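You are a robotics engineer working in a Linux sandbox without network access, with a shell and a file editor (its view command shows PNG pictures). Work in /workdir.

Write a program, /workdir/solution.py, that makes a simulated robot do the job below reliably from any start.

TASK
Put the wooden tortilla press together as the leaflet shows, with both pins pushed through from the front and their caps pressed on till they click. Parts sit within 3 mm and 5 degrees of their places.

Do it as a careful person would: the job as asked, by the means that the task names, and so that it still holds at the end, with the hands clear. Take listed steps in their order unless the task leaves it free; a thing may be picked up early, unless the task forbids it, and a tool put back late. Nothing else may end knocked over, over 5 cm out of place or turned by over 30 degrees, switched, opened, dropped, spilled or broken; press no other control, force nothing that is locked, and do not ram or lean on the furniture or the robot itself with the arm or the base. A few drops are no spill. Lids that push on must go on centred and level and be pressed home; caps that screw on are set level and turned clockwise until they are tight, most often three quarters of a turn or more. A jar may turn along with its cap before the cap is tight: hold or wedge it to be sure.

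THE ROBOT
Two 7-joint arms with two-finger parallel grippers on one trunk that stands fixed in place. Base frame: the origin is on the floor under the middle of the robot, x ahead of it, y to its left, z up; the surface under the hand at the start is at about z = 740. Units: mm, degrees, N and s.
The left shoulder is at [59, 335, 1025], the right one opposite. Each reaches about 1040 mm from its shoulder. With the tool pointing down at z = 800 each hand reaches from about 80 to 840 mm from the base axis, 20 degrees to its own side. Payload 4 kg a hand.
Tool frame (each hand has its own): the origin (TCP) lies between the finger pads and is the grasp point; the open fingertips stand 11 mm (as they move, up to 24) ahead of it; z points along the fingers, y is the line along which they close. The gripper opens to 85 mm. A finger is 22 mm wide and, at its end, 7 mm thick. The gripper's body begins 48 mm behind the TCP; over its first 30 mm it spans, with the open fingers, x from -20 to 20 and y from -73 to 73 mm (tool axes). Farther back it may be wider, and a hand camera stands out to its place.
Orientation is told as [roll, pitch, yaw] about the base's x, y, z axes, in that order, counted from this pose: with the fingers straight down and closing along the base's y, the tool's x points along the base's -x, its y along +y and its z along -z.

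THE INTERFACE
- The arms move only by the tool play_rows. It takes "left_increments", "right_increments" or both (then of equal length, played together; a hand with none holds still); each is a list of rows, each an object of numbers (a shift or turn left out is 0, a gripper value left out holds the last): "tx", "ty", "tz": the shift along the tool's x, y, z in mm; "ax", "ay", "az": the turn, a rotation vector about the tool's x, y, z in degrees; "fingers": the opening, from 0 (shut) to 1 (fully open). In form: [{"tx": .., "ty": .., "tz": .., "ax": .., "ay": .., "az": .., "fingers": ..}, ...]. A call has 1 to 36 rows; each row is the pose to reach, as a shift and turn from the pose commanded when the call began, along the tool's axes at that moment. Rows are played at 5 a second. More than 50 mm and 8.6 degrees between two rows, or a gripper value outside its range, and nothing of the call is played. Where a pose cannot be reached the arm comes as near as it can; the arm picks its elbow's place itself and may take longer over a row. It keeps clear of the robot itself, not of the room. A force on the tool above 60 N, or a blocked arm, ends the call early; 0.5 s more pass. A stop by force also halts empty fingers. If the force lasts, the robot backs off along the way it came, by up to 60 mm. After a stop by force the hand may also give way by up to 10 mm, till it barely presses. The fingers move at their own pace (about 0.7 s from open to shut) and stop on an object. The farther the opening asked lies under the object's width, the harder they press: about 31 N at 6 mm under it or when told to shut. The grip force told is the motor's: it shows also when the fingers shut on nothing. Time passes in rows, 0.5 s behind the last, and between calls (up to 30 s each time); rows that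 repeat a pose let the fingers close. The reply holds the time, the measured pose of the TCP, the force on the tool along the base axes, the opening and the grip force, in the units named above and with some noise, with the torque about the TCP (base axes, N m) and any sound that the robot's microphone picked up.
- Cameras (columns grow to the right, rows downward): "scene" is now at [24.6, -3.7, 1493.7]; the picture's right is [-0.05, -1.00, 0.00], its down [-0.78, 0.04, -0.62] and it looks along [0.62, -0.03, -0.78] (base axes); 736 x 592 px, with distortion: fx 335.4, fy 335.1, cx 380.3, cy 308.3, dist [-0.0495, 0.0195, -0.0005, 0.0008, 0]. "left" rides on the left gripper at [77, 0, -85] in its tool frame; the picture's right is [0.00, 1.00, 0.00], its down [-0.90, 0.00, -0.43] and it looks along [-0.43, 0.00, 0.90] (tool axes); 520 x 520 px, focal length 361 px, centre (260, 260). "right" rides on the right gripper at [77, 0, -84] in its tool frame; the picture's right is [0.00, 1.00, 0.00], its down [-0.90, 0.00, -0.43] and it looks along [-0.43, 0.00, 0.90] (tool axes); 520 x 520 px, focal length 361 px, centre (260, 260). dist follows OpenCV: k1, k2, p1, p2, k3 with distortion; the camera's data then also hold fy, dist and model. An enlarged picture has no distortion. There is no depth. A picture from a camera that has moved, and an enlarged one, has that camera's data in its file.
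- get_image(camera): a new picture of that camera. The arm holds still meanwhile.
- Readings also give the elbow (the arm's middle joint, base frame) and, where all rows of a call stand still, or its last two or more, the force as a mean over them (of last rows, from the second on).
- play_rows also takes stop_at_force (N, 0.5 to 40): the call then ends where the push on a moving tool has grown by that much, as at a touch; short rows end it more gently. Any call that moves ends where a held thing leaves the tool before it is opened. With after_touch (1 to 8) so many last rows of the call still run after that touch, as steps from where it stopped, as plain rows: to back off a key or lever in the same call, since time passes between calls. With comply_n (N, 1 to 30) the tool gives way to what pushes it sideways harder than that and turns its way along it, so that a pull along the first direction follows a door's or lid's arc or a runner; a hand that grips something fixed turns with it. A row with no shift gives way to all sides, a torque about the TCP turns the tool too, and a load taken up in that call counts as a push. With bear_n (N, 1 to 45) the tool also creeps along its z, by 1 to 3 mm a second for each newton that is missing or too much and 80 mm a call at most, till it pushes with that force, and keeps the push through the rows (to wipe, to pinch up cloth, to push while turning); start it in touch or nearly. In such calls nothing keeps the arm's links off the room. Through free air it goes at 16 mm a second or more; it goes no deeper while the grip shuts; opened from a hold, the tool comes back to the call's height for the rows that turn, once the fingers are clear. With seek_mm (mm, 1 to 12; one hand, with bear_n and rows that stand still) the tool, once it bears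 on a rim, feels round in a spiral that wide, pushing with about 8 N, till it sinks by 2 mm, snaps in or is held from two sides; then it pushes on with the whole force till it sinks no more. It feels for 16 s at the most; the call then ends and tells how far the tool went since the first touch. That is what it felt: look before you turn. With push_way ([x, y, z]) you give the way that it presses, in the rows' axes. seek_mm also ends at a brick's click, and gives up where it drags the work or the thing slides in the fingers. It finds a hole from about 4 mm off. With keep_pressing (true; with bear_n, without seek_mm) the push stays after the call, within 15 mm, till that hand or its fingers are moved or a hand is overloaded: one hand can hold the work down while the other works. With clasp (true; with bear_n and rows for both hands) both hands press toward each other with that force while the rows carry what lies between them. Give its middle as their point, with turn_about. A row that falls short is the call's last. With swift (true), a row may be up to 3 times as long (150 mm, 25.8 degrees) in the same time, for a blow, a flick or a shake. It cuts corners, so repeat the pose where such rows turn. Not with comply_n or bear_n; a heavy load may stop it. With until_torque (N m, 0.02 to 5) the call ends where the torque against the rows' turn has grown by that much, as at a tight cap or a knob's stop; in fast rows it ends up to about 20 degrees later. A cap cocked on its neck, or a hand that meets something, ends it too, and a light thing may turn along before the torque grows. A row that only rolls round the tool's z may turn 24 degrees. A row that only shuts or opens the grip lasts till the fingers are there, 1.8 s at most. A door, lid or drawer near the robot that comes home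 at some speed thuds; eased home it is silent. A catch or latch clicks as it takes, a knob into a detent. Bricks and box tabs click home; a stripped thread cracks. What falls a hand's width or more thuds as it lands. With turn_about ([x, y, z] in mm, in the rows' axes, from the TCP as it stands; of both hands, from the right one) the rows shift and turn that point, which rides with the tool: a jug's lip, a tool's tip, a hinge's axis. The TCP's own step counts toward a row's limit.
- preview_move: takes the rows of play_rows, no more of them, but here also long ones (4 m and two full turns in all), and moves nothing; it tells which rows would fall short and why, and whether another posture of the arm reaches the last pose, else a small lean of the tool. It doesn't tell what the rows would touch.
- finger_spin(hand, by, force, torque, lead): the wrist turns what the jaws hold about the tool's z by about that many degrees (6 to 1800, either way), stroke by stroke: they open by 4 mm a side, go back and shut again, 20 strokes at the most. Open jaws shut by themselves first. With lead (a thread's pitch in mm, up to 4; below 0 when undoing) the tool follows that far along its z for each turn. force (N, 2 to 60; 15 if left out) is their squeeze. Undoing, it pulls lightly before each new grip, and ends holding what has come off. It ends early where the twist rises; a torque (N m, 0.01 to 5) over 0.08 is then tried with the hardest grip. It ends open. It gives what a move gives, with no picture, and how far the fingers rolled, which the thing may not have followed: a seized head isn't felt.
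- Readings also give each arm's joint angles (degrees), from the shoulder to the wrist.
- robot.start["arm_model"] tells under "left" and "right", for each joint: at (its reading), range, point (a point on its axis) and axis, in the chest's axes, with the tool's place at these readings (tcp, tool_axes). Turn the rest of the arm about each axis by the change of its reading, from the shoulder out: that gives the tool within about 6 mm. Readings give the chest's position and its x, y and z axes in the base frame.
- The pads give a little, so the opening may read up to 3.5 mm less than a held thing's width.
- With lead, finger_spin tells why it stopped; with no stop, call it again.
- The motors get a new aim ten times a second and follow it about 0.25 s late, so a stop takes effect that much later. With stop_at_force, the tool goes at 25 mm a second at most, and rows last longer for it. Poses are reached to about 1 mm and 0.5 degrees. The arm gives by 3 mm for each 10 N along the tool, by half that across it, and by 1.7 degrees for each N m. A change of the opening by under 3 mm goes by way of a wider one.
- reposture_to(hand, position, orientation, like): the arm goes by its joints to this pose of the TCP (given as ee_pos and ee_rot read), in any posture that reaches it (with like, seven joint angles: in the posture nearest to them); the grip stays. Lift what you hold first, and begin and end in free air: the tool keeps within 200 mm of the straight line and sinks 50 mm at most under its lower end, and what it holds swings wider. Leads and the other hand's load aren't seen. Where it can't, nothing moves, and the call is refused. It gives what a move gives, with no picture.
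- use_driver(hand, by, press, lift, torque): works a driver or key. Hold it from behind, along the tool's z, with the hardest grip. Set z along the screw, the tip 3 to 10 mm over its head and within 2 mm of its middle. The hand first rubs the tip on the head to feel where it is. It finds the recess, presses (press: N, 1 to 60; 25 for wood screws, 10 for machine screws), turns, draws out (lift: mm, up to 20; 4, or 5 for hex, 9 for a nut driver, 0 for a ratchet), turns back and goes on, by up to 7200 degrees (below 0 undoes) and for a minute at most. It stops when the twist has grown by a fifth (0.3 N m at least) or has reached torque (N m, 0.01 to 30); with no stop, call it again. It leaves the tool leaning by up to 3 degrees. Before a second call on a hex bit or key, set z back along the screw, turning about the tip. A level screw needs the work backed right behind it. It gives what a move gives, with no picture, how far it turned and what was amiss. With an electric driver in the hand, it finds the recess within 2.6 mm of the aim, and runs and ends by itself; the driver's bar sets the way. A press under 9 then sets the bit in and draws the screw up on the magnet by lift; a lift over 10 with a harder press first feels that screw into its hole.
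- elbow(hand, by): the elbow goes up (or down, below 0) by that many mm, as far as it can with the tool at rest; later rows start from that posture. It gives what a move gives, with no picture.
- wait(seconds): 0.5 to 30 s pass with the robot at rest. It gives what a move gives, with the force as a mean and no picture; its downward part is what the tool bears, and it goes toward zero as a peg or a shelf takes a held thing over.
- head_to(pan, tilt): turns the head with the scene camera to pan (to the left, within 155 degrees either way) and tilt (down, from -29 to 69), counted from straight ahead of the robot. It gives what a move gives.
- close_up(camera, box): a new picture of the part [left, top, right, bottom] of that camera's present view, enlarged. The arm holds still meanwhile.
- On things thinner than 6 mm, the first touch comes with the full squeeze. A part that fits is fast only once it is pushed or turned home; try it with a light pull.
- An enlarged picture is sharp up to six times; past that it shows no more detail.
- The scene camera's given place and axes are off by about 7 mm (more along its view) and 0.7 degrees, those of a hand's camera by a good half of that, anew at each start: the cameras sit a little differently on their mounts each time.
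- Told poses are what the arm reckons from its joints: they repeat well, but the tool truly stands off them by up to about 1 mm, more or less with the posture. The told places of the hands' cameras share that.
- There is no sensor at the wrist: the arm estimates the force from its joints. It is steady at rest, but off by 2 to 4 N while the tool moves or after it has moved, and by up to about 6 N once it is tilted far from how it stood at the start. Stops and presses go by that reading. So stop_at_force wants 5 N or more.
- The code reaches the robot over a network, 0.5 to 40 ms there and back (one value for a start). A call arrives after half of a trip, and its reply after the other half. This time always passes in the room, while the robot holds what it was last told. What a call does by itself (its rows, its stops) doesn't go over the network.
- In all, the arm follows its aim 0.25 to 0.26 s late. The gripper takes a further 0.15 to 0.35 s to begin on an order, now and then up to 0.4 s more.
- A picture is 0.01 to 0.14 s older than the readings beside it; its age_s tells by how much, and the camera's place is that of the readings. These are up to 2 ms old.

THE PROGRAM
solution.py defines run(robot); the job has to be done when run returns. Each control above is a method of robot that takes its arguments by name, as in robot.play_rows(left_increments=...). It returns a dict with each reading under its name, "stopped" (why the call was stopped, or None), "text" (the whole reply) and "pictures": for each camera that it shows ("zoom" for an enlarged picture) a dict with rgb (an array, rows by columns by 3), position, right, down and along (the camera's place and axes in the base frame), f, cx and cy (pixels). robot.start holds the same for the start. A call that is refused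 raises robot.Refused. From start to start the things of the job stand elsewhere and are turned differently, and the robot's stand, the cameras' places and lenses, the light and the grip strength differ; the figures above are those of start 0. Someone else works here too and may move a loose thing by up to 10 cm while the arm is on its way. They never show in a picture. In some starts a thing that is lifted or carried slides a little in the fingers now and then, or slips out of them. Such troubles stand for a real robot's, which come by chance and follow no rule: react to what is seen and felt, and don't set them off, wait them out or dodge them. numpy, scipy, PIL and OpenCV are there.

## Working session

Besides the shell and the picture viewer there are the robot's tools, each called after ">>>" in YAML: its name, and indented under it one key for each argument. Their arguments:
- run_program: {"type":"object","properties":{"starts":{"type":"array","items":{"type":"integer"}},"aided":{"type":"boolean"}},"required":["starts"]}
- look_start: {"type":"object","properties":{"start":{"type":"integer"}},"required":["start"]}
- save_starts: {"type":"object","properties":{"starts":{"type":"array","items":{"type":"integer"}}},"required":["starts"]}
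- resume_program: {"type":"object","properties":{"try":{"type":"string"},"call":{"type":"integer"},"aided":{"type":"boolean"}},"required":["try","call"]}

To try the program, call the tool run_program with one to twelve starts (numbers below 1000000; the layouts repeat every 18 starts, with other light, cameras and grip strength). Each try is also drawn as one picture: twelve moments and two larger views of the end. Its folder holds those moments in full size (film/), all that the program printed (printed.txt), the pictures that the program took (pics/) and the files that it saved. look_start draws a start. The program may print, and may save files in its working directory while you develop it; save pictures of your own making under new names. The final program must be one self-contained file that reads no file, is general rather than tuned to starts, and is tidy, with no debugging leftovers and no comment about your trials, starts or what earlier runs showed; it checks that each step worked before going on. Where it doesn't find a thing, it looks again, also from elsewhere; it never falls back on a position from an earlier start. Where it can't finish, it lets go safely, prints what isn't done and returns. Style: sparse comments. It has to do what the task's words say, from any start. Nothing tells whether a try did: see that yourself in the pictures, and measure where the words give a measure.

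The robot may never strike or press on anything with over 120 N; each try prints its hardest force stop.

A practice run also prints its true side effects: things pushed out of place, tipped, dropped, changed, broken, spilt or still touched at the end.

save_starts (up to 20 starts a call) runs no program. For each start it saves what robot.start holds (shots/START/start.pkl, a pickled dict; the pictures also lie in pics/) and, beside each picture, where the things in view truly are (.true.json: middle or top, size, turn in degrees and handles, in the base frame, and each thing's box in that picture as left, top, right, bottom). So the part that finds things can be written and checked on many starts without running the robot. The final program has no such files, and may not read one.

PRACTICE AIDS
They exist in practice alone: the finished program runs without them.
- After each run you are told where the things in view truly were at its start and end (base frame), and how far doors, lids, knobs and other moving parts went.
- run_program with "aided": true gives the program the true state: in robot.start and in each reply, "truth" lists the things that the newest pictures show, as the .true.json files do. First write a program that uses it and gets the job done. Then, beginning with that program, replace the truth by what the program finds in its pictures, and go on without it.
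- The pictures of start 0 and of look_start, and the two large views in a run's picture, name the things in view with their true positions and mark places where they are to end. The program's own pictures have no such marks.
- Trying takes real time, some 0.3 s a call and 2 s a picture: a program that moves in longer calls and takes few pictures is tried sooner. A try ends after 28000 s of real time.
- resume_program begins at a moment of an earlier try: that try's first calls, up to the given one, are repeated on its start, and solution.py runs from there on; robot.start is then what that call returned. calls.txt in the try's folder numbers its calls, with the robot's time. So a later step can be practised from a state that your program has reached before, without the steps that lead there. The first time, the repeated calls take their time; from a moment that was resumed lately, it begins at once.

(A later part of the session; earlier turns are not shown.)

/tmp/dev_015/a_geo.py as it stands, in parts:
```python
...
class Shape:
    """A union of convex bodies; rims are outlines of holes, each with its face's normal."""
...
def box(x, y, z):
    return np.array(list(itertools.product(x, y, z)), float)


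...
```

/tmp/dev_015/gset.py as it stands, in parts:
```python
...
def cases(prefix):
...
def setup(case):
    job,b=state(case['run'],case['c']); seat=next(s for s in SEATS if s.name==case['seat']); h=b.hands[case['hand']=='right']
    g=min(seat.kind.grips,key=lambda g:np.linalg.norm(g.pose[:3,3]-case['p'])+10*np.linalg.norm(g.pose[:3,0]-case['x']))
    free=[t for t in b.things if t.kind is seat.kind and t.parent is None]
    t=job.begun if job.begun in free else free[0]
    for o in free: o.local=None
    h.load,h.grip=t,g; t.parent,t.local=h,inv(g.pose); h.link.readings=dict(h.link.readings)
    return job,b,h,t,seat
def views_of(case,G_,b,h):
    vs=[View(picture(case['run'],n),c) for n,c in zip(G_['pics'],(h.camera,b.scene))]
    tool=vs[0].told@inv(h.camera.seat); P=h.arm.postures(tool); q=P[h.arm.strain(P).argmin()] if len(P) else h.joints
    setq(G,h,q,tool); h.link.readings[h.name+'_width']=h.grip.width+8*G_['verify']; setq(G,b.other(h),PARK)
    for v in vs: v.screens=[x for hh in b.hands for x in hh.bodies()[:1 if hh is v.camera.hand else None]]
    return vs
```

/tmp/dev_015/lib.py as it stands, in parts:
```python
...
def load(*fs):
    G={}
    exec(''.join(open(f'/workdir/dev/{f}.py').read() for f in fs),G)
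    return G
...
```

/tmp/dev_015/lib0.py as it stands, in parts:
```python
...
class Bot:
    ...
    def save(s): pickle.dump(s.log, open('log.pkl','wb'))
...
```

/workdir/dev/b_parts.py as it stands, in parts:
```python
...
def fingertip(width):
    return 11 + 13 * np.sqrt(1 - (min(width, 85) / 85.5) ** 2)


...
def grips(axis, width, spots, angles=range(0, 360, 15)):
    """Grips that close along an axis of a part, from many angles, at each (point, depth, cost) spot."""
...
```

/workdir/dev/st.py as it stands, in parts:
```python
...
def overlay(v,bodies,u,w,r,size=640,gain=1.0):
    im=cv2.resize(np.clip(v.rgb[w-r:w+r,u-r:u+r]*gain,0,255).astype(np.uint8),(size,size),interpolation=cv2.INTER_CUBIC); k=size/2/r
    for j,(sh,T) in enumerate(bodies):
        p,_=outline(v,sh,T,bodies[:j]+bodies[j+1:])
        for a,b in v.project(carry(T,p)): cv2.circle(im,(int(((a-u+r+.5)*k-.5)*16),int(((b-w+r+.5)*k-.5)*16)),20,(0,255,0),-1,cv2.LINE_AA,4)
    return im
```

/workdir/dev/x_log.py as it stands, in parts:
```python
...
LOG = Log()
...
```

View /tmp/a.png

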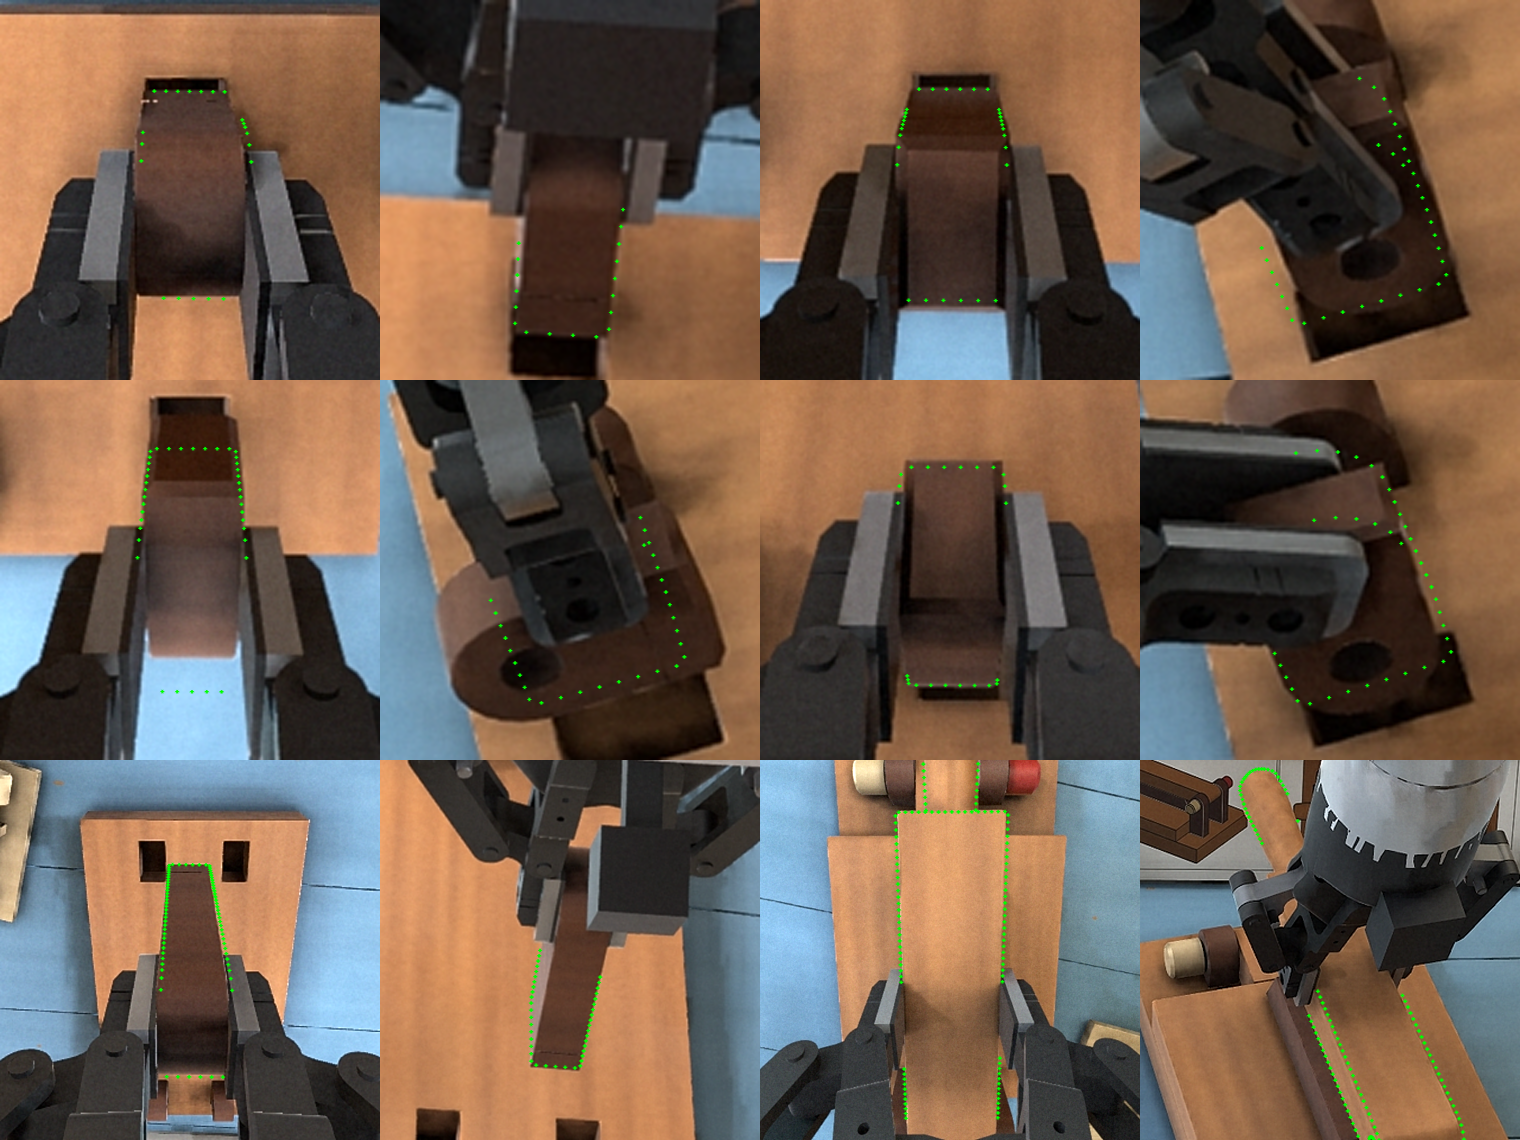

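```bash
cd /workdir/dev; export PYTHONPATH=$PYTHONPATH:.; grep -h calibrated ../runs/015_start14/log.txt ../runs/015_start10/log.txt ../runs/015_start16/log.txt| cut -c1-200; cat > /tmp/v2.py <<'E'
from gset import *
C=pickle.load(open('/tmp/w/cases.pkl','rb')); LOG.pics=False; LOG.note=lambda *a:None
z=[]
for a in sys.argv[1:]:
    run,pic=a.split(':')
    c,g=next((c,g) for c in C for g in c['g'] if c['run']==run and g['pics'][0]==pic)
    job,b,h,t,seat=setup(c); vs=views_of(c,g,b,h); v=vs[0]; v.pose=v.told@h.camera.mount
    w=t.kind.grips[0].width; tip=fingertip(w)
    pads=Shape([box((-11,11),(s*w/2,s*(w/2+7)),(tip-38,tip)) for s in (-1,1)])
    v.screens=[]
    z.append(overlay(v,[(t.kind.shape,t.pose),(pads,h.pose)],260,320,100,760,1.7))
save(z,2)
E
python3 /tmp/v2.py 015_start14:113 015_start16:056
```

```text
[15 t32] calibrated left [-4.57  2.77 -6.27  0.38  0.01 -0.58] [0.92 0.82 0.5  0.14 0.18 0.32] [0.07 0.01 0.04 0.   0.01 0.  ]
[26 t55] calibrated right [  4.56   3.41 -10.06  -0.18  -0.01  -0.27] [1.07 0.78 0.55 0.13 0.19 0.28] [0.05 0.06 0.07 0.01 0.01 0.  ]
[29 t61] calibrated scene [-10.04   6.57   2.67   0.36   0.6    0.38] [3.96 2.92 1.85 0.18 0.24 0.2 ] 0.92
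[14 t30] calibrated left [ -1.73   1.56 -11.71  -0.14  -0.32   0.33] [0.95 0.96 0.5  0.16 0.19 0.35] [0.05 0.04 0.03 0.   0.01 0.  ]
[25 t54] calibrated right [-2.61  1.72 -2.62 -0.03 -0.35 -0.03] [0.87 0.95 0.52 0.16 0.16 0.29] [0.02 0.01 0.04 0.   0.   0.  ]
[28 t59] calibrated scene [-1.08 -1.01 -2.17  0.13 -0.54  0.24] [4.05 3.09 1.31 0.21 0.27 0.18] 0.94
[15 t31] calibrated left [ 0.18  1.17 -1.01 -0.2  -0.11 -0.27] [0.66 0.72 0.59 0.12 0.13 0.28] [0.08 0.07 0.02 0.01 0.01 0.  ]
[26 t55] calibrated right [-2.26 -1.17 -3.21 -0.24 -0.16 -0.12] [0.79 0.79 0.49 0.13 0.15 0.25] [0.04 0.07 0.06 0.01 0.   0.  ]
[29 t61] calibrated scene [ 9.58 -1.25  4.48  0.29  0.09  0.01] [4.2  3.   1.13 0.2  0.28 0.08] 0.96
```

View /tmp/a.png

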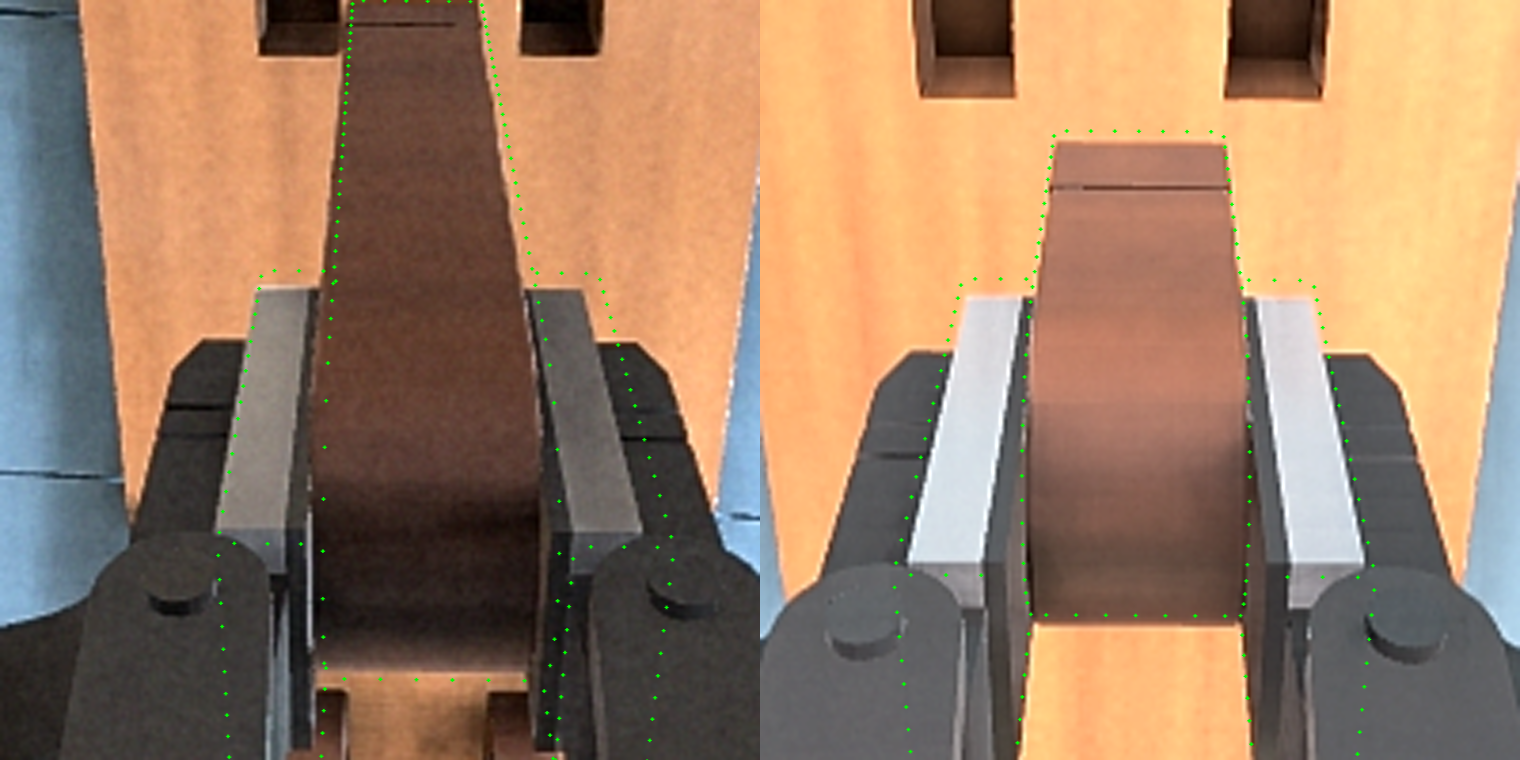

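```bash
cd /workdir/dev; ls -la; wc -l a_geo.py b_parts.py c_vis.py c_search.py d_kin.py e_hand.py f_bench.py g_plan.py h_job.py x_log.py; cat build.py
```

```text
total 244
drwxr-xr-x 3 agent agent  4096 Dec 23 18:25 .
drwxr-xr-x 7 agent agent  4096 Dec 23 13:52 ..
-rw-r--r-- 1 agent agent  6420 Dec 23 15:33 a_geo.py
-rw-r--r-- 1 agent agent  7504 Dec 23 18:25 b_parts.py
-rw-r--r-- 1 agent agent  1006 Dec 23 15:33 build.py
-rw-r--r-- 1 agent agent  6247 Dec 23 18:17 c_search.py
-rw-r--r-- 1 agent agent  8525 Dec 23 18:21 c_vis.py
-rw-r--r-- 1 agent agent  2170 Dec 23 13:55 col.py
-rw-r--r-- 1 agent agent  5164 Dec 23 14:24 d_kin.py
-rw-r--r-- 1 agent agent  8055 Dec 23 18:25 e_hand.py
-rw-r--r-- 1 agent agent 15524 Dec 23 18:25 f_bench.py
-rw-r--r-- 1 agent agent   853 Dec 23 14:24 fake.py
-rw-r--r-- 1 agent agent 16956 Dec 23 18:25 g_plan.py
-rw-r--r-- 1 agent agent  2110 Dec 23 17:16 gset.py
-rw-r--r-- 1 agent agent 26261 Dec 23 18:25 h_job.py
-rw-r--r-- 1 agent agent   974 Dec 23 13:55 lib.py
-rw-r--r-- 1 agent agent  2943 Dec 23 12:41 lib0.py
-rw-r--r-- 1 agent agent  1236 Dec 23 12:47 meas1.py
-rw-r--r-- 1 agent agent  4182 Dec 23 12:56 meas2.py
-rw-r--r-- 1 agent agent  1717 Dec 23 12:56 meas3.py
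drwxr-xr-x 2 agent agent  4096 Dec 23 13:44 old
-rw-r--r-- 1 agent agent  1060 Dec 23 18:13 pv.py
-rw-r--r-- 1 agent agent   568 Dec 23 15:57 sh.py
-rwxr-xr-x 1 agent agent   297 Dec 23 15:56 sl.sh
-rw-r--r-- 1 agent agent  1564 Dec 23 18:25 st.py
-rw-r--r-- 1 agent agent  1913 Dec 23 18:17 t_edge.py
-rw-r--r-- 1 agent agent  2203 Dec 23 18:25 t_fall.py
-rw-r--r-- 1 agent agent  1060 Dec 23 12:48 t_kin.py
-rw-r--r-- 1 agent agent  1643 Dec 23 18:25 t_plan.py
-rw-r--r-- 1 agent agent  2119 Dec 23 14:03 t_search.py
-rw-r--r-- 1 agent agent  2318 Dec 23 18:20 t_slide.py
-rw-r--r-- 1 agent agent  1291 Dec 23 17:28 t_survey.py
-rw-r--r-- 1 agent agent   866 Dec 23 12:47 tools.py
-rw-r--r-- 1 agent agent  3748 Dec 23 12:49 x_bot.py
-rw-r--r-- 1 agent agent   841 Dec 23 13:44 x_collect.py
-rw-r--r-- 1 agent agent  2815 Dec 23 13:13 x_exp.py
-rw-r--r-- 1 agent agent  1586 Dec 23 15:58 x_extra.py
-rw-r--r-- 1 agent agent  5350 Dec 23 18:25 x_log.py
-rwxr-xr-x 1 agent agent   112 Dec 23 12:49 xb.sh
   186 a_geo.py
   131 b_parts.py
   170 c_vis.py
   111 c_search.py
   103 d_kin.py
   176 e_hand.py
   308 f_bench.py
   323 g_plan.py
   551 h_job.py
    84 x_log.py
  2143 total
import sys,glob,base64,builtins,symtable
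final='final' in sys.argv
parts=['a_geo','b_parts','c_vis','c_search','d_kin','e_hand','f_bench','g_plan','h_job']+([] if final else ['x_log'])
s=''.join(open(f'/workdir/dev/{p}.py').read() for p in parts)
if final: s=''.join(l for l in s.splitlines(True) if not l.rstrip().endswith('#DEV'))
if 'resume' in sys.argv:
    f,=glob.glob(f'/workdir/runs/{sys.argv[2]}*/state/{sys.argv[3]}.z'); s+=f"RESUME = {base64.b64encode(open(f,'rb').read())!r}\n"
if 'extra' in sys.argv: s+=open('/workdir/dev/x_extra.py').read()
top=symtable.symtable(s,'solution.py','exec'); names={x.get_name() for x in top.get_symbols() if x.is_assigned() or x.is_imported()}|set(dir(builtins))
def walk(t):
    for x in t.get_symbols():
        if x.is_global() and x.is_referenced() and x.get_name() not in names: print('UNDEFINED',x.get_name(),'in',t.get_name())
    for c in t.get_children(): walk(c)
walk(top)
open('/workdir/solution.py','w').write(s); print(len(s.splitlines()),'lines')
```

```bash
cd /workdir/dev; cat a_geo.py b_parts.py
```

```text
"""Assembles the wooden tortilla press: blocks, posts, lid, pin, cap, lever, pin, cap."""
import functools
import itertools
import re
from collections import Counter, namedtuple

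import cv2
import numpy as np
from scipy.spatial import ConvexHull
from scipy.spatial.distance import cdist
from scipy.spatial.transform import Rotation

HANDS = ("left", "right")
X, Y, Z = np.eye(3)


# ---------------------------------------------------------------- rigid motions

def shift(x=0.0, y=0.0, z=0.0):
    T = np.eye(4)
    T[:3, 3] = x, y, z
    return T


def turn(axis, degrees=1.0):
    T = np.eye(4)
    T[:3, :3] = cv2.Rodrigues(np.radians(np.multiply(axis, degrees)))[0]
    return T


def nudge(v):
    return shift(*v[:3]) @ turn(v[3:])


def about(point, motion):
    return shift(*point) @ motion @ shift(*-np.asarray(point))


def inv(T):
    out = np.eye(4)
    out[:3, :3] = T[:3, :3].T
    out[:3, 3] = -T[:3, :3].T @ T[:3, 3]
    return out


def carry(T, points):
    return np.asarray(points, float) @ T[:3, :3].T + T[:3, 3]


def step_between(A, B):
    """Shift (mm) and rotation vector (degrees) from A to B, in A's axes."""
    D = inv(A) @ B
    return np.r_[D[:3, 3], np.degrees(Rotation.from_matrix(D[:3, :3]).as_rotvec())]


def apart(A, B):
    v = step_between(A, B)
    return np.linalg.norm(v[:3]), np.linalg.norm(v[3:])


def tween(poses, mm, degrees=6.0):
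    """Poses on straight lines from the first of these through the others, without the first."""
    out = []
    for A, B in itertools.pairwise(poses):
        v = step_between(A, B)
        count = int(max(np.linalg.norm(v[:3]) / mm, np.linalg.norm(v[3:]) / degrees)) + 1
        out += [A @ nudge(v * (i + 1) / count) for i in range(count)]
    return out


def heading(v):
    return np.degrees(np.arctan2(v[1], v[0]))


def unit(v):
    return v / np.maximum(np.linalg.norm(v, axis=-1, keepdims=True), 1e-12)


DOWN = turn(Y, 180)


# ---------------------------------------------------------------- shapes

class Solid:
    """A convex body with its faces and edges."""

    def __init__(self, points):
        self.points = np.asarray(points, float)
        hull = ConvexHull(self.points)
        self.planes = hull.equations[np.unique(hull.equations.round(4), axis=0, return_index=True)[1]]
        ends, normals = [], []
        for a, (corners, around) in enumerate(zip(hull.simplices, hull.neighbors)):
            for k, b in enumerate(around):
                na, nb = hull.equations[a, :3], hull.equations[b, :3]
                if a < b and na @ nb < 0.9999:
                    ends.append(self.points[np.delete(corners, k)])
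                    normals.append((na, nb))
        self.ends, self.normals = np.array(ends), np.array(normals)
        self.sharp = (self.normals[:, 0] * self.normals[:, 1]).sum(1) < 0.5
        self.middle = (self.points.min(0) + self.points.max(0)) / 2
        self.radius = np.linalg.norm(self.points - self.middle, axis=1).max()

    def gap(self, points):
        return (points @ self.planes[:, :3].T + self.planes[:, 3]).max(-1)

    def hides(self, points, eye, margin):
        start = points @ self.planes[:, :3].T + self.planes[:, 3] - margin
        rate = (eye - points) @ self.planes[:, :3].T
        t = -start / np.where(np.abs(rate) < 1e-9, 1e-9, rate)
        enter = np.where(rate < 0, t, 0).max(1)
        leave = np.where(rate >= 0, t, 1).min(1)
        return np.maximum(enter, 0) < leave


def along(ends, spacing):
    """Evenly spread points on segments, and the segment of each."""
    span = ends[:, 1] - ends[:, 0]
    count = np.maximum(1, np.round(np.linalg.norm(span, axis=1) / spacing)).astype(int)
    which = np.repeat(np.arange(len(ends)), count)
    t = (np.arange(len(which)) - np.repeat(np.cumsum(count) - count, count) + 0.5) / count[which]
    return ends[which, 0] + span[which] * t[:, None], which


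class Shape:
    """A union of convex bodies; rims are outlines of holes, each with its face's normal."""

    def __init__(self, solids, rims=()):
        self.solids = [s if isinstance(s, Solid) else Solid(s) for s in solids]
        self.corners = np.vstack([s.points for s in self.solids])
        ends = [s.ends for s in self.solids]
        normals = [s.normals for s in self.solids]
        sharp = [s.sharp for s in self.solids]
        for loop, normal in rims:
            ends.append(np.stack([loop, np.roll(loop, 1, 0)], 1))
            normals.append(np.tile(normal, (len(loop), 2, 1)))
            sharp.append(np.ones(len(loop), bool))
        self.ends, self.normals, self.sharp = np.vstack(ends), np.vstack(normals), np.hstack(sharp)
        self.low, self.high = self.corners.min(0), self.corners.max(0)
        self.middle = (self.low + self.high) / 2
        self.radius = np.linalg.norm(self.corners - self.middle, axis=1).max()
        wire = np.vstack([self.corners, along(np.vstack([s.ends for s in self.solids]), 4.0)[0]])
        self.wire = wire[np.unique((wire / 2.5).round(), axis=0, return_index=True)[1]]

    def gap(self, points):
        return np.min([s.gap(points) for s in self.solids], 0)


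def clearance(a, A, b, B, enough=15.0):
    """The gap between two shapes at these poses, as far as it is under `enough`."""
    D = inv(B) @ A
    if np.linalg.norm(carry(D, a.middle) - b.middle) > a.radius + b.radius + enough:
        return enough
    for one, other, T in ((a, b, D), (b, a, inv(D))):
        points = carry(T, one.wire)
        points = points[((points > other.low - enough) & (points < other.high + enough)).all(1)]
        if len(points):
            enough = min(enough, other.gap(points).min())
    return enough


def box(x, y, z):
    return np.array(list(itertools.product(x, y, z)), float)


def circle(radius, start=0, stop=360, count=24):
    a = np.radians(np.linspace(start, stop, count, endpoint=stop - start < 360))
    return radius * np.c_[np.cos(a), np.sin(a)]


def slab(profile, *sides):
    """An (x, z) profile at each of these y."""
    return np.array([(x, y, z) for x, z in profile for y in sides], float)


def lathe(profile):
    """An (x, radius) profile spun about x."""
    return np.array([(x, y, z) for x, r in profile for y, z in circle(r)], float)


def rod(radius, *heights):
    return np.array([(x, y, z) for x, y in circle(radius, count=12) for z in heights])


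def bore(half, radius):
    return [(slab(circle(radius), side * half), side * Y) for side in (-1, 1)]



# ---------------------------------------------------------------- the robot's own shape

def fingertip(width):
    return 11 + 13 * np.sqrt(1 - (min(width, 85) / 85.5) ** 2)


@functools.cache
def gripper(width):
    """Pads, their links and the palm in the tool's axes, at an opening in whole mm."""
    tip, w = fingertip(width), width / 2
    pad = box((-11, 11), (w, w + 7), (tip - 38, tip))
    back = np.vstack([box((-8, 8), (w + 6, w + 8), (tip - 17,)), box((-8, 8), (w + 6, w + 20), (tip - 44,))])
    inner = np.vstack([box((-20, 20), (w + 1, w + 15), (tip - 39,)), box((-20, 20), (7, 20), (-77,))])
    outer = np.vstack([box((-14, 14), (w + 8, w + 31), (tip - 45,)), box((-14, 14), (30, 68 + w / 8), (-58, -90))])
    fingers = [part * (1, side, 1) for part in (pad, back, inner, outer) for side in (-1, 1)]
    return Shape(fingers + [np.vstack([box((-12, 12), (-20, 20), (-48,)), box((-20, 20), (-20, 20), (-55, -78))])])


def hand_balls(width):
    """Balls (x, y, z, radius) that roughly fill the hand."""
    w = width / 2
    paired = [(0, w + 4, fingertip(width) - 10, 13), (0, w + 12, -18, 23), (0, 46 + w / 4, -58, 32), (58, 24, -155, 33)]
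    single = [(0, 0, -80, 42), (0, 0, -120, 44), (76, 0, -97, 28), (-44, 0, -95, 28)]
    wrist = [(0, 0, z, 50) for z in range(-160, -320, -50)]
    return np.array(paired + [(x, -y, z, r) for x, y, z, r in paired] + single + wrist, float)


WRIST = Shape([rod(39, -62, -142), rod(47, -142, -310), box((40, 97), (-16, 16), (-116, -78)),
               box((0, 86), (-47, 47), (-172, -138)), box((-58, -38), (-15, 15), (-118, -72))])
UPPER_ARM, FOREARM = Shape([rod(58, -55, 475)]), Shape([rod(52, -50, 364)])
TRUNK = Shape([box((-100, 140), (-420, 420), (800, 895)), box((-100, 110), (-90, 90), (895, 1560))])


# ---------------------------------------------------------------- the things of the job, in mm

TABLE = 740.0
MORTISE_X, MORTISE_Y = 114.3, 30.0
SAME = np.eye(4)


class Grip:
    """The tool's pose in a part's axes; `lead` is the first of the grips that come at the part the same way."""

    def __init__(self, pose, width, cost=0.0, lead=None):
        self.pose, self.width, self.cost, self.lead = pose, width, cost, lead or self


def grips(axis, width, spots, angles=range(0, 360, 15)):
    """Grips that close along an axis of a part, from many angles, at each (point, depth, cost) spot."""
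    out = []
    for angle, side in itertools.product(angles, (0, 180)):
        way, lead = turn(axis, angle) @ turn(Z, heading(axis) - 90) @ DOWN @ turn(Z, side), None
        for point, depth, cost in spots:
            out.append(Grip(shift(*point) @ way @ shift(0, 0, depth - fingertip(width)), width, cost, lead))
            lead = out[-1].lead
    return out


class Kind:
    """A sort of thing: how it looks, can lie and can be held; `key` marks the end to watch while it is fitted."""

    def __init__(self, name, shape, paints, alike=(), lyings=(SAME,), grips=(), key=None, marks=()):
        self.name, self.shape, self.lyings, self.grips, self.key = name, shape, lyings, grips, key
        self.pieces = list(zip(shape.solids, paints.split())) + list(marks)
        self.alike = [SAME, *alike]
        self.round = len(alike) > 1


def upright(name, foot, holds):
    body = slab([*circle(14.9, 0, 180, 13), (-14.9, 1.5 - foot), (14.9, 1.5 - foot)], -8.9, 8.9)
    shape = Shape([np.vstack([body, box((-13.5, 13.5), (-7.5, 7.5), (-foot,))])], bore(8.9, 5.75))
    return Kind(name, shape, "dark", [turn(Z, 180)], [SAME, turn(Y, 90), turn(X, 90)], holds,
                box((-15, 15), (-9, 9), (2 - foot,)))


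def round_spots(*xs):
    return [((x, 0, 0), depth, cost + 0.1 * i) for i, x in enumerate(xs) for depth, cost in ((8, 0), (5.5, 0.1), (3, 0.6))]


# Bored parts have their origin in the bore, which runs along y; pins and caps point along x.
MORTISES = [(box((-15.5, 15.5), (-9.5, 9.5), (0,))[[0, 1, 3, 2]] + centre, Z)
            for centre in box((-MORTISE_X, MORTISE_X), (-MORTISE_Y, MORTISE_Y), (0,))]
BASE = Kind("base", Shape([box((-145, 145), (-79.9, 79.9), (-30, 0))], MORTISES), "wood", [turn(Z, 180)])
BLOCK = upright("hinge block", 34.3,
                grips(Y, 18, [((0, 0, 0), 9, 0), ((0, 0, 0), 5.5, 0.1), ((0, 0, 0), 2, 0.4), ((0, 0, -12), 5, 0.4)])
                + grips(X, 30, [((0, 0, 0), 9.5, 0.9), ((0, 0, -14), 6, 0.5), ((0, 0, -14), -1.5, 0.9)]))
POST = upright("lever post", 88.3,
               grips(Y, 18, [((0, 0, -8), 11, 0), ((0, 0, -8), 6, 0.1), ((0, 0, -16), 2, 0.4)])
               + grips(X, 30, [((0, 0, -10), 11, 0.3), ((0, 0, -16), 5, 0.4), ((0, 0, -16), -1.5, 0.8)]))
LID = Kind("lid", Shape([box((40, 212), (-79.9, 79.9), (-12, 12)),
                         slab([*circle(12, 90, 270, 13), (40, -12), (40, 12)], -20, 20),
                         slab([(50, 12), (65, 40.5), (185, 40.5), (200, 12)], -16, 16)], bore(20, 5.5)),
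           "wood wood dark", key=box((0,), (-20, 20), (12,)),
           grips=grips(Y, 32, [((120, 0, 28), 13, 0), ((120, 0, 28), 8, 0.1), ((120, 0, 30), 6, 0.5)], range(-60, 61, 10)))
LEVER = Kind("lever", Shape([slab([*circle(13, 90, 270, 13), (183, -13), (183, 13)], -19.9, 19.9),
                             lathe([(183, 9.7), (250, 12.5), (266, 11.5), (272, 7)])], bore(19.9, 5.5)),
             "wood wood", [turn(X, 180)], [SAME, turn(X, 90)],
             grips(Y, 40, [((110, 0, 0), 10, 0), ((110, 0, 0), 6, 0.1), ((110, 0, 0), 3, 0.5)]),
             box((0,), (-20, 20), (-13, 13)))
ROLLS = [turn(X, angle) for angle in range(15, 360, 15)]
PIN = Kind("pin", Shape([lathe([(-22, 9), (-20, 11), (-2, 11), (0, 9)]), lathe([(0, 5), (89, 5), (92, 3)])]),
           "pale pale", ROLLS, [turn(Y, 3.8), turn(Y, -90)],
           grips(Y, 22, round_spots(-14, -16.5, -19), range(-75, 76, 15)), lathe([(89, 5)])[::4])
CAP = Kind("cap", Shape([lathe([(0, 11), (18, 11), (21, 7.8)])], [(lathe([(0, 6.5)]), -X)]),
           "red", ROLLS, [SAME, turn(Y, 90), turn(Y, -90)],
           grips(Y, 22, [*round_spots(13.5, 16), ((6, 0, 0), 1, 1.2)], range(-75, 76, 15)), lathe([(-13, 5.5)])[::4])
SHALLOW_GRIPS = grips(Y, 22, [((11, 0, 0), 0.2, 0)], [0])
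CRADLES = {PIN: [shift(-35, 85, 21), shift(-35, 30, 21)], CAP: [shift(-10.5, -30.5, 21), shift(-10.5, -85.5, 21)]}
REST = Kind("pin rest", Shape([box((-62.5, 62.5), (-110, 110), (0, 10))]), "pale",
            marks=[(Solid(carry(T, CAP.shape.corners)), "red") for T in CRADLES[CAP]])
LEAFLET = Kind("leaflet", Shape([slab([(-96.5, 0), (0, 265), (96.5, 0)], -210, 210)]), "any", [turn(Z, 180)])

# Where the parts go, in the leaflet's order and the base's axes: the front is -y. `way` leads out of the seat,
# and the part is gauged at the point of it that has the number `hover`.
Seat = namedtuple("Seat", "name kind pose way hover")
HINGE, PIVOT = shift(-MORTISE_X, 0, 12.2), shift(MORTISE_X, 0, 66.2)
CAP_DEPTH = 78.5


def pinning(name, joint):
    pin = joint @ shift(0, -39, 0) @ turn(Z, 90)
    return [Seat(name + " pin", PIN, pin, ((0, -102, 0), (0, -104, 25)), 0),
            Seat(name + " cap", CAP, pin @ shift(CAP_DEPTH), ((0, 22, 0), (0, 26, 25)), 0)]


SEATS = [*(Seat(f"{side} {kind.name}", kind, shift(0, y, 0) @ joint, ((0, 0, 31),), 0)
           for kind, joint in ((BLOCK, HINGE), (POST, PIVOT)) for side, y in (("back", MORTISE_Y), ("front", -MORTISE_Y))),
         Seat("lid", LID, HINGE, ((-7, 0, 2), (-7, 0, 33), (-12, 0, 86)), 1), *pinning("hinge", HINGE),
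         Seat("lever", LEVER, PIVOT @ turn(Z, 180), ((0, 0, 34),), 0), *pinning("lever", PIVOT)]
```

```bash
cd /workdir/dev; cat c_vis.py
```

```text
# ---------------------------------------------------------------- fitting shapes to pictures

class View:
    """A picture; `told` is the camera's given pose, `screens` are the robot's parts that may hide things."""

    def __init__(self, picture, camera):
        axes = np.array([picture[k] for k in ("right", "down", "along")], float).T
        self.told = shift(*picture["position"])
        self.told[:3, :3] = Rotation.from_matrix(axes).as_matrix()
        self.camera, self.pose, self.screens = camera, self.told @ camera.mount, []
        self.focal = np.array([picture["f"], picture.get("fy") or picture["f"]], float)
        self.centre = np.array([picture["cx"], picture["cy"]], float) - 0.5
        self.dist = picture.get("dist")
        self.rgb = np.asarray(picture["rgb"])[..., :3]
        self.size = np.array(self.rgb.shape[1::-1])
        self.smooth = cv2.GaussianBlur(self.rgb.astype(np.float32), (0, 0), 0.7)

    def project(self, points, pose=None):
        pose = self.pose if pose is None else pose
        p = (points - pose[:3, 3]) @ pose[:3, :3]
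        uv = p[..., :2] / np.maximum(p[..., 2:], 5.0)
        if self.dist is not None:
            r2 = np.minimum((uv * uv).sum(-1, keepdims=True), 2.5)
            uv = uv * (1 + self.dist[0] * r2 + self.dist[1] * r2 * r2)
        return uv * self.focal + self.centre

    def rays(self, pixels):
        raw = uv = (np.asarray(pixels, float) - self.centre) / self.focal
        if self.dist is not None:
            for _ in range(5):
                r2 = np.minimum((uv * uv).sum(-1, keepdims=True), 2.5)
                uv = raw / (1 + self.dist[0] * r2 + self.dist[1] * r2 * r2)
        return np.concatenate([uv, np.ones_like(uv[..., :1])], -1) @ self.pose[:3, :3].T

    def at_height(self, pixels, z):
        ray, eye = self.rays(pixels), self.pose[:3, 3]
        return eye + ray * ((z - eye[2]) / np.minimum(ray[..., 2:], -1e-3))

    def inside(self, pixels, border=0):
        return ((pixels >= border) & (pixels <= self.size - 1 - border)).all(-1)

    def pixels_per_mm(self, points):
        return self.focal[0] / np.maximum((points - self.pose[:3, 3]) @ self.pose[:3, 2], 20.0)


def hidden(points, eye, bodies, margin):
    out = np.zeros(len(points), bool)
    for shape, T in bodies:
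        p, e = carry(inv(T), points), carry(inv(T), eye)
        way = unit(p - e)
        for solid in shape.solids:
            near = np.linalg.norm(np.cross(solid.middle - e, way), axis=1) < solid.radius + margin + 1
            near &= ~out
            if near.any():
                out[near] = solid.hides(p[near], e, margin)
    return out


def outline(view, shape, T, others=()):
    """Points of the shape's visible edges and their directions, in the shape's axes."""
    eye = carry(inv(T), view.pose[:3, 3])
    facing = (shape.normals * unit(eye - shape.ends.mean(1))[:, None]).sum(2)
    rim = (facing.max(1) > 0) & (facing.min(1) <= 0)
    ends = shape.ends[rim | (shape.sharp & (facing.min(1) > 0.12))]
    scale = view.pixels_per_mm(carry(T, shape.middle))
    points, which = along(ends, np.clip(7.0 / scale, shape.radius / 70, 6.0))
    ways = unit(ends[:, 1] - ends[:, 0])[which]
    world = carry(T, points)
    keep = view.inside(view.project(world), 4) & ((world - view.pose[:3, 3]) @ view.pose[:3, 2] > 15)
    keep &= np.linalg.norm(np.cross(ways, unit(eye - points)), axis=1) > 0.25
    points, ways, world = points[keep], ways[keep], world[keep]
    keep = ~hidden(world, view.pose[:3, 3], [(shape, T), *others], -0.25)
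    keep &= ~hidden(world, view.pose[:3, 3], view.screens, 1.5)
    return points[keep], ways[keep]


def tones(colours):
    """Brightness and two colour ratios, all logarithmic; shadows hardly show in the ratios."""
    return np.log(colours + 12) @ np.float32([[0.2, 1, 1.5], [0.2, 0, -1.5], [0.2, -1, 0]])


def profiles(view, T, points, ways, reach):
    """The picture's colours across the outline, from -reach to reach pixels."""
    pixels = view.project(carry(T, points))
    tangent = unit(view.project(carry(T, points + 0.1 * ways)) - pixels)
    normal = tangent[:, ::-1] * (1, -1)
    offsets = np.arange(-reach, reach + 1)
    colours = 0
    for side in (-2.4, -1.2, 0, 1.2, 2.4):
        at = ((pixels + side * tangent)[:, None] + offsets[:, None] * normal[:, None]).astype(np.float32)
        colours = colours + cv2.remap(view.smooth, at, None, cv2.INTER_LINEAR, borderMode=cv2.BORDER_REPLICATE) / 5
    return pixels, normal, colours


def edge_matches(view, T, points, ways, reach_mm):
    """The picture's edge nearest to each outline point: chosen by its contrast in tone, placed at its steepest."""
    scale = view.pixels_per_mm(carry(T, points))
    reach = np.maximum(reach_mm * scale, 2.0)
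    most = int(min(np.ceil(reach.max()), 70))
    pixels, normal, colours = profiles(view, T, points, ways, most + 3)
    power, steep = (np.linalg.norm(p[:, 2:] - p[:, :-2], axis=2) for p in (tones(colours), colours))
    offsets, mid = np.arange(-most, most + 1), power[:, 2:-2]
    peak = (mid >= power[:, 1:-3]) & (mid > power[:, 3:-1]) & (np.abs(offsets) <= reach[:, None])
    score = peak * np.minimum(mid, 0.3) * np.exp(-(offsets / reach[:, None]) ** 2)
    n, k = np.arange(len(points)), score.argmax(1)
    weight = np.clip((mid[n, k] - 0.025) / 0.1, 0, 1) * (score[n, k] > 0)
    k += 1 + np.argmax([steep[n, k + i] for i in (1, 2, 3)], 0)
    a, b, c = steep[n, k - 1], steep[n, k], steep[n, k + 1]
    offset = k - 2 - most + np.clip(0.5 * (a - c) / np.minimum(a - 2 * b + c, -1e-6), -0.5, 0.5)
    return pixels + offset[:, None] * normal, normal, weight, scale


class Fit:
    """Moves shapes till their edges lie on those of the pictures.

    `layout(x)` gives, for each view, its camera pose and the (shape, pose) pairs to match;
    `spread` is how far each number of x is expected to lie from zero.
    """

    def __init__(self, views, layout, spread, others, reach):
        self.views, self.layout, self.others = views, layout, others
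        self.spread = np.asarray(spread, float)
        self.x, self.doubt = np.zeros(len(spread)), self.spread.copy()
        for within in (*np.geomspace(reach, 0.8, int(3 + 2 * np.log(reach))), 0.7):
            self.improve(within)
        self.grade()

    def match(self, reach):
        matches = []
        for i, (view, (pose, bodies)) in enumerate(zip(self.views, self.layout(self.x))):
            view.pose = pose
            for j, (shape, T) in enumerate(bodies):
                points, ways = outline(view, shape, T, self.others + bodies[:j] + bodies[j + 1:])
                if len(points):
                    matches.append((i, j, points, *edge_matches(view, T, points, ways, reach)))
        return matches

    def misses(self, x, matches):
        scene = self.layout(x)
        return np.hstack([((self.views[i].project(carry(scene[i][1][j][1], points), scene[i][0]) - found)
                           * normal).sum(1) / scale for i, j, points, found, normal, _, scale in matches])

    def improve(self, reach):
        matches = self.match(reach)
        if not matches:
            return
        sure = np.hstack([m[5] for m in matches])
        pixel = 1 / np.hstack([m[6] for m in matches])
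        miss = self.misses(self.x, matches)
        free = self.spread > 0
        x, trust = self.x[free], self.spread[free] ** -2
        slope = np.stack([self.misses(self.x + 0.01 * e, matches) - miss for e in np.eye(len(free))[free]], 1) * 100
        step = np.zeros(len(x))
        for soft in (0.6, 0.4, 0.3, 0.25):
            weight = sure / (1 + ((miss + slope @ step) / np.maximum(soft * reach, 0.5 * pixel)) ** 2) ** 2
            weight /= 1 + 4 * pixel ** 2
            normal = slope.T @ (slope * weight[:, None]) + np.diag(trust)
            step = -np.linalg.solve(normal, slope.T @ (weight * miss) + x * trust)
        self.x[free] += step
        self.doubt[free] = np.sqrt(np.diag(np.linalg.inv(normal)))

    def grade(self):
        """Per view and body, the number of outline points and how many of them lie on an edge."""
        self.count, self.hits = np.zeros((2, len(self.views), len(self.layout(self.x)[0][1])))
        for m in self.match(1.2):
            on = np.abs(self.misses(self.x, [m])) < np.maximum(0.5, 1.0 / m[6])
            self.count[m[:2]], self.hits[m[:2]] = len(on), (on * np.minimum(1, 2 * m[5])).sum()
        self.quality = self.hits.sum() / max(self.count.sum(), 20)
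        self.share = self.hits.sum(0) / np.maximum(self.count.sum(0), 15)
```

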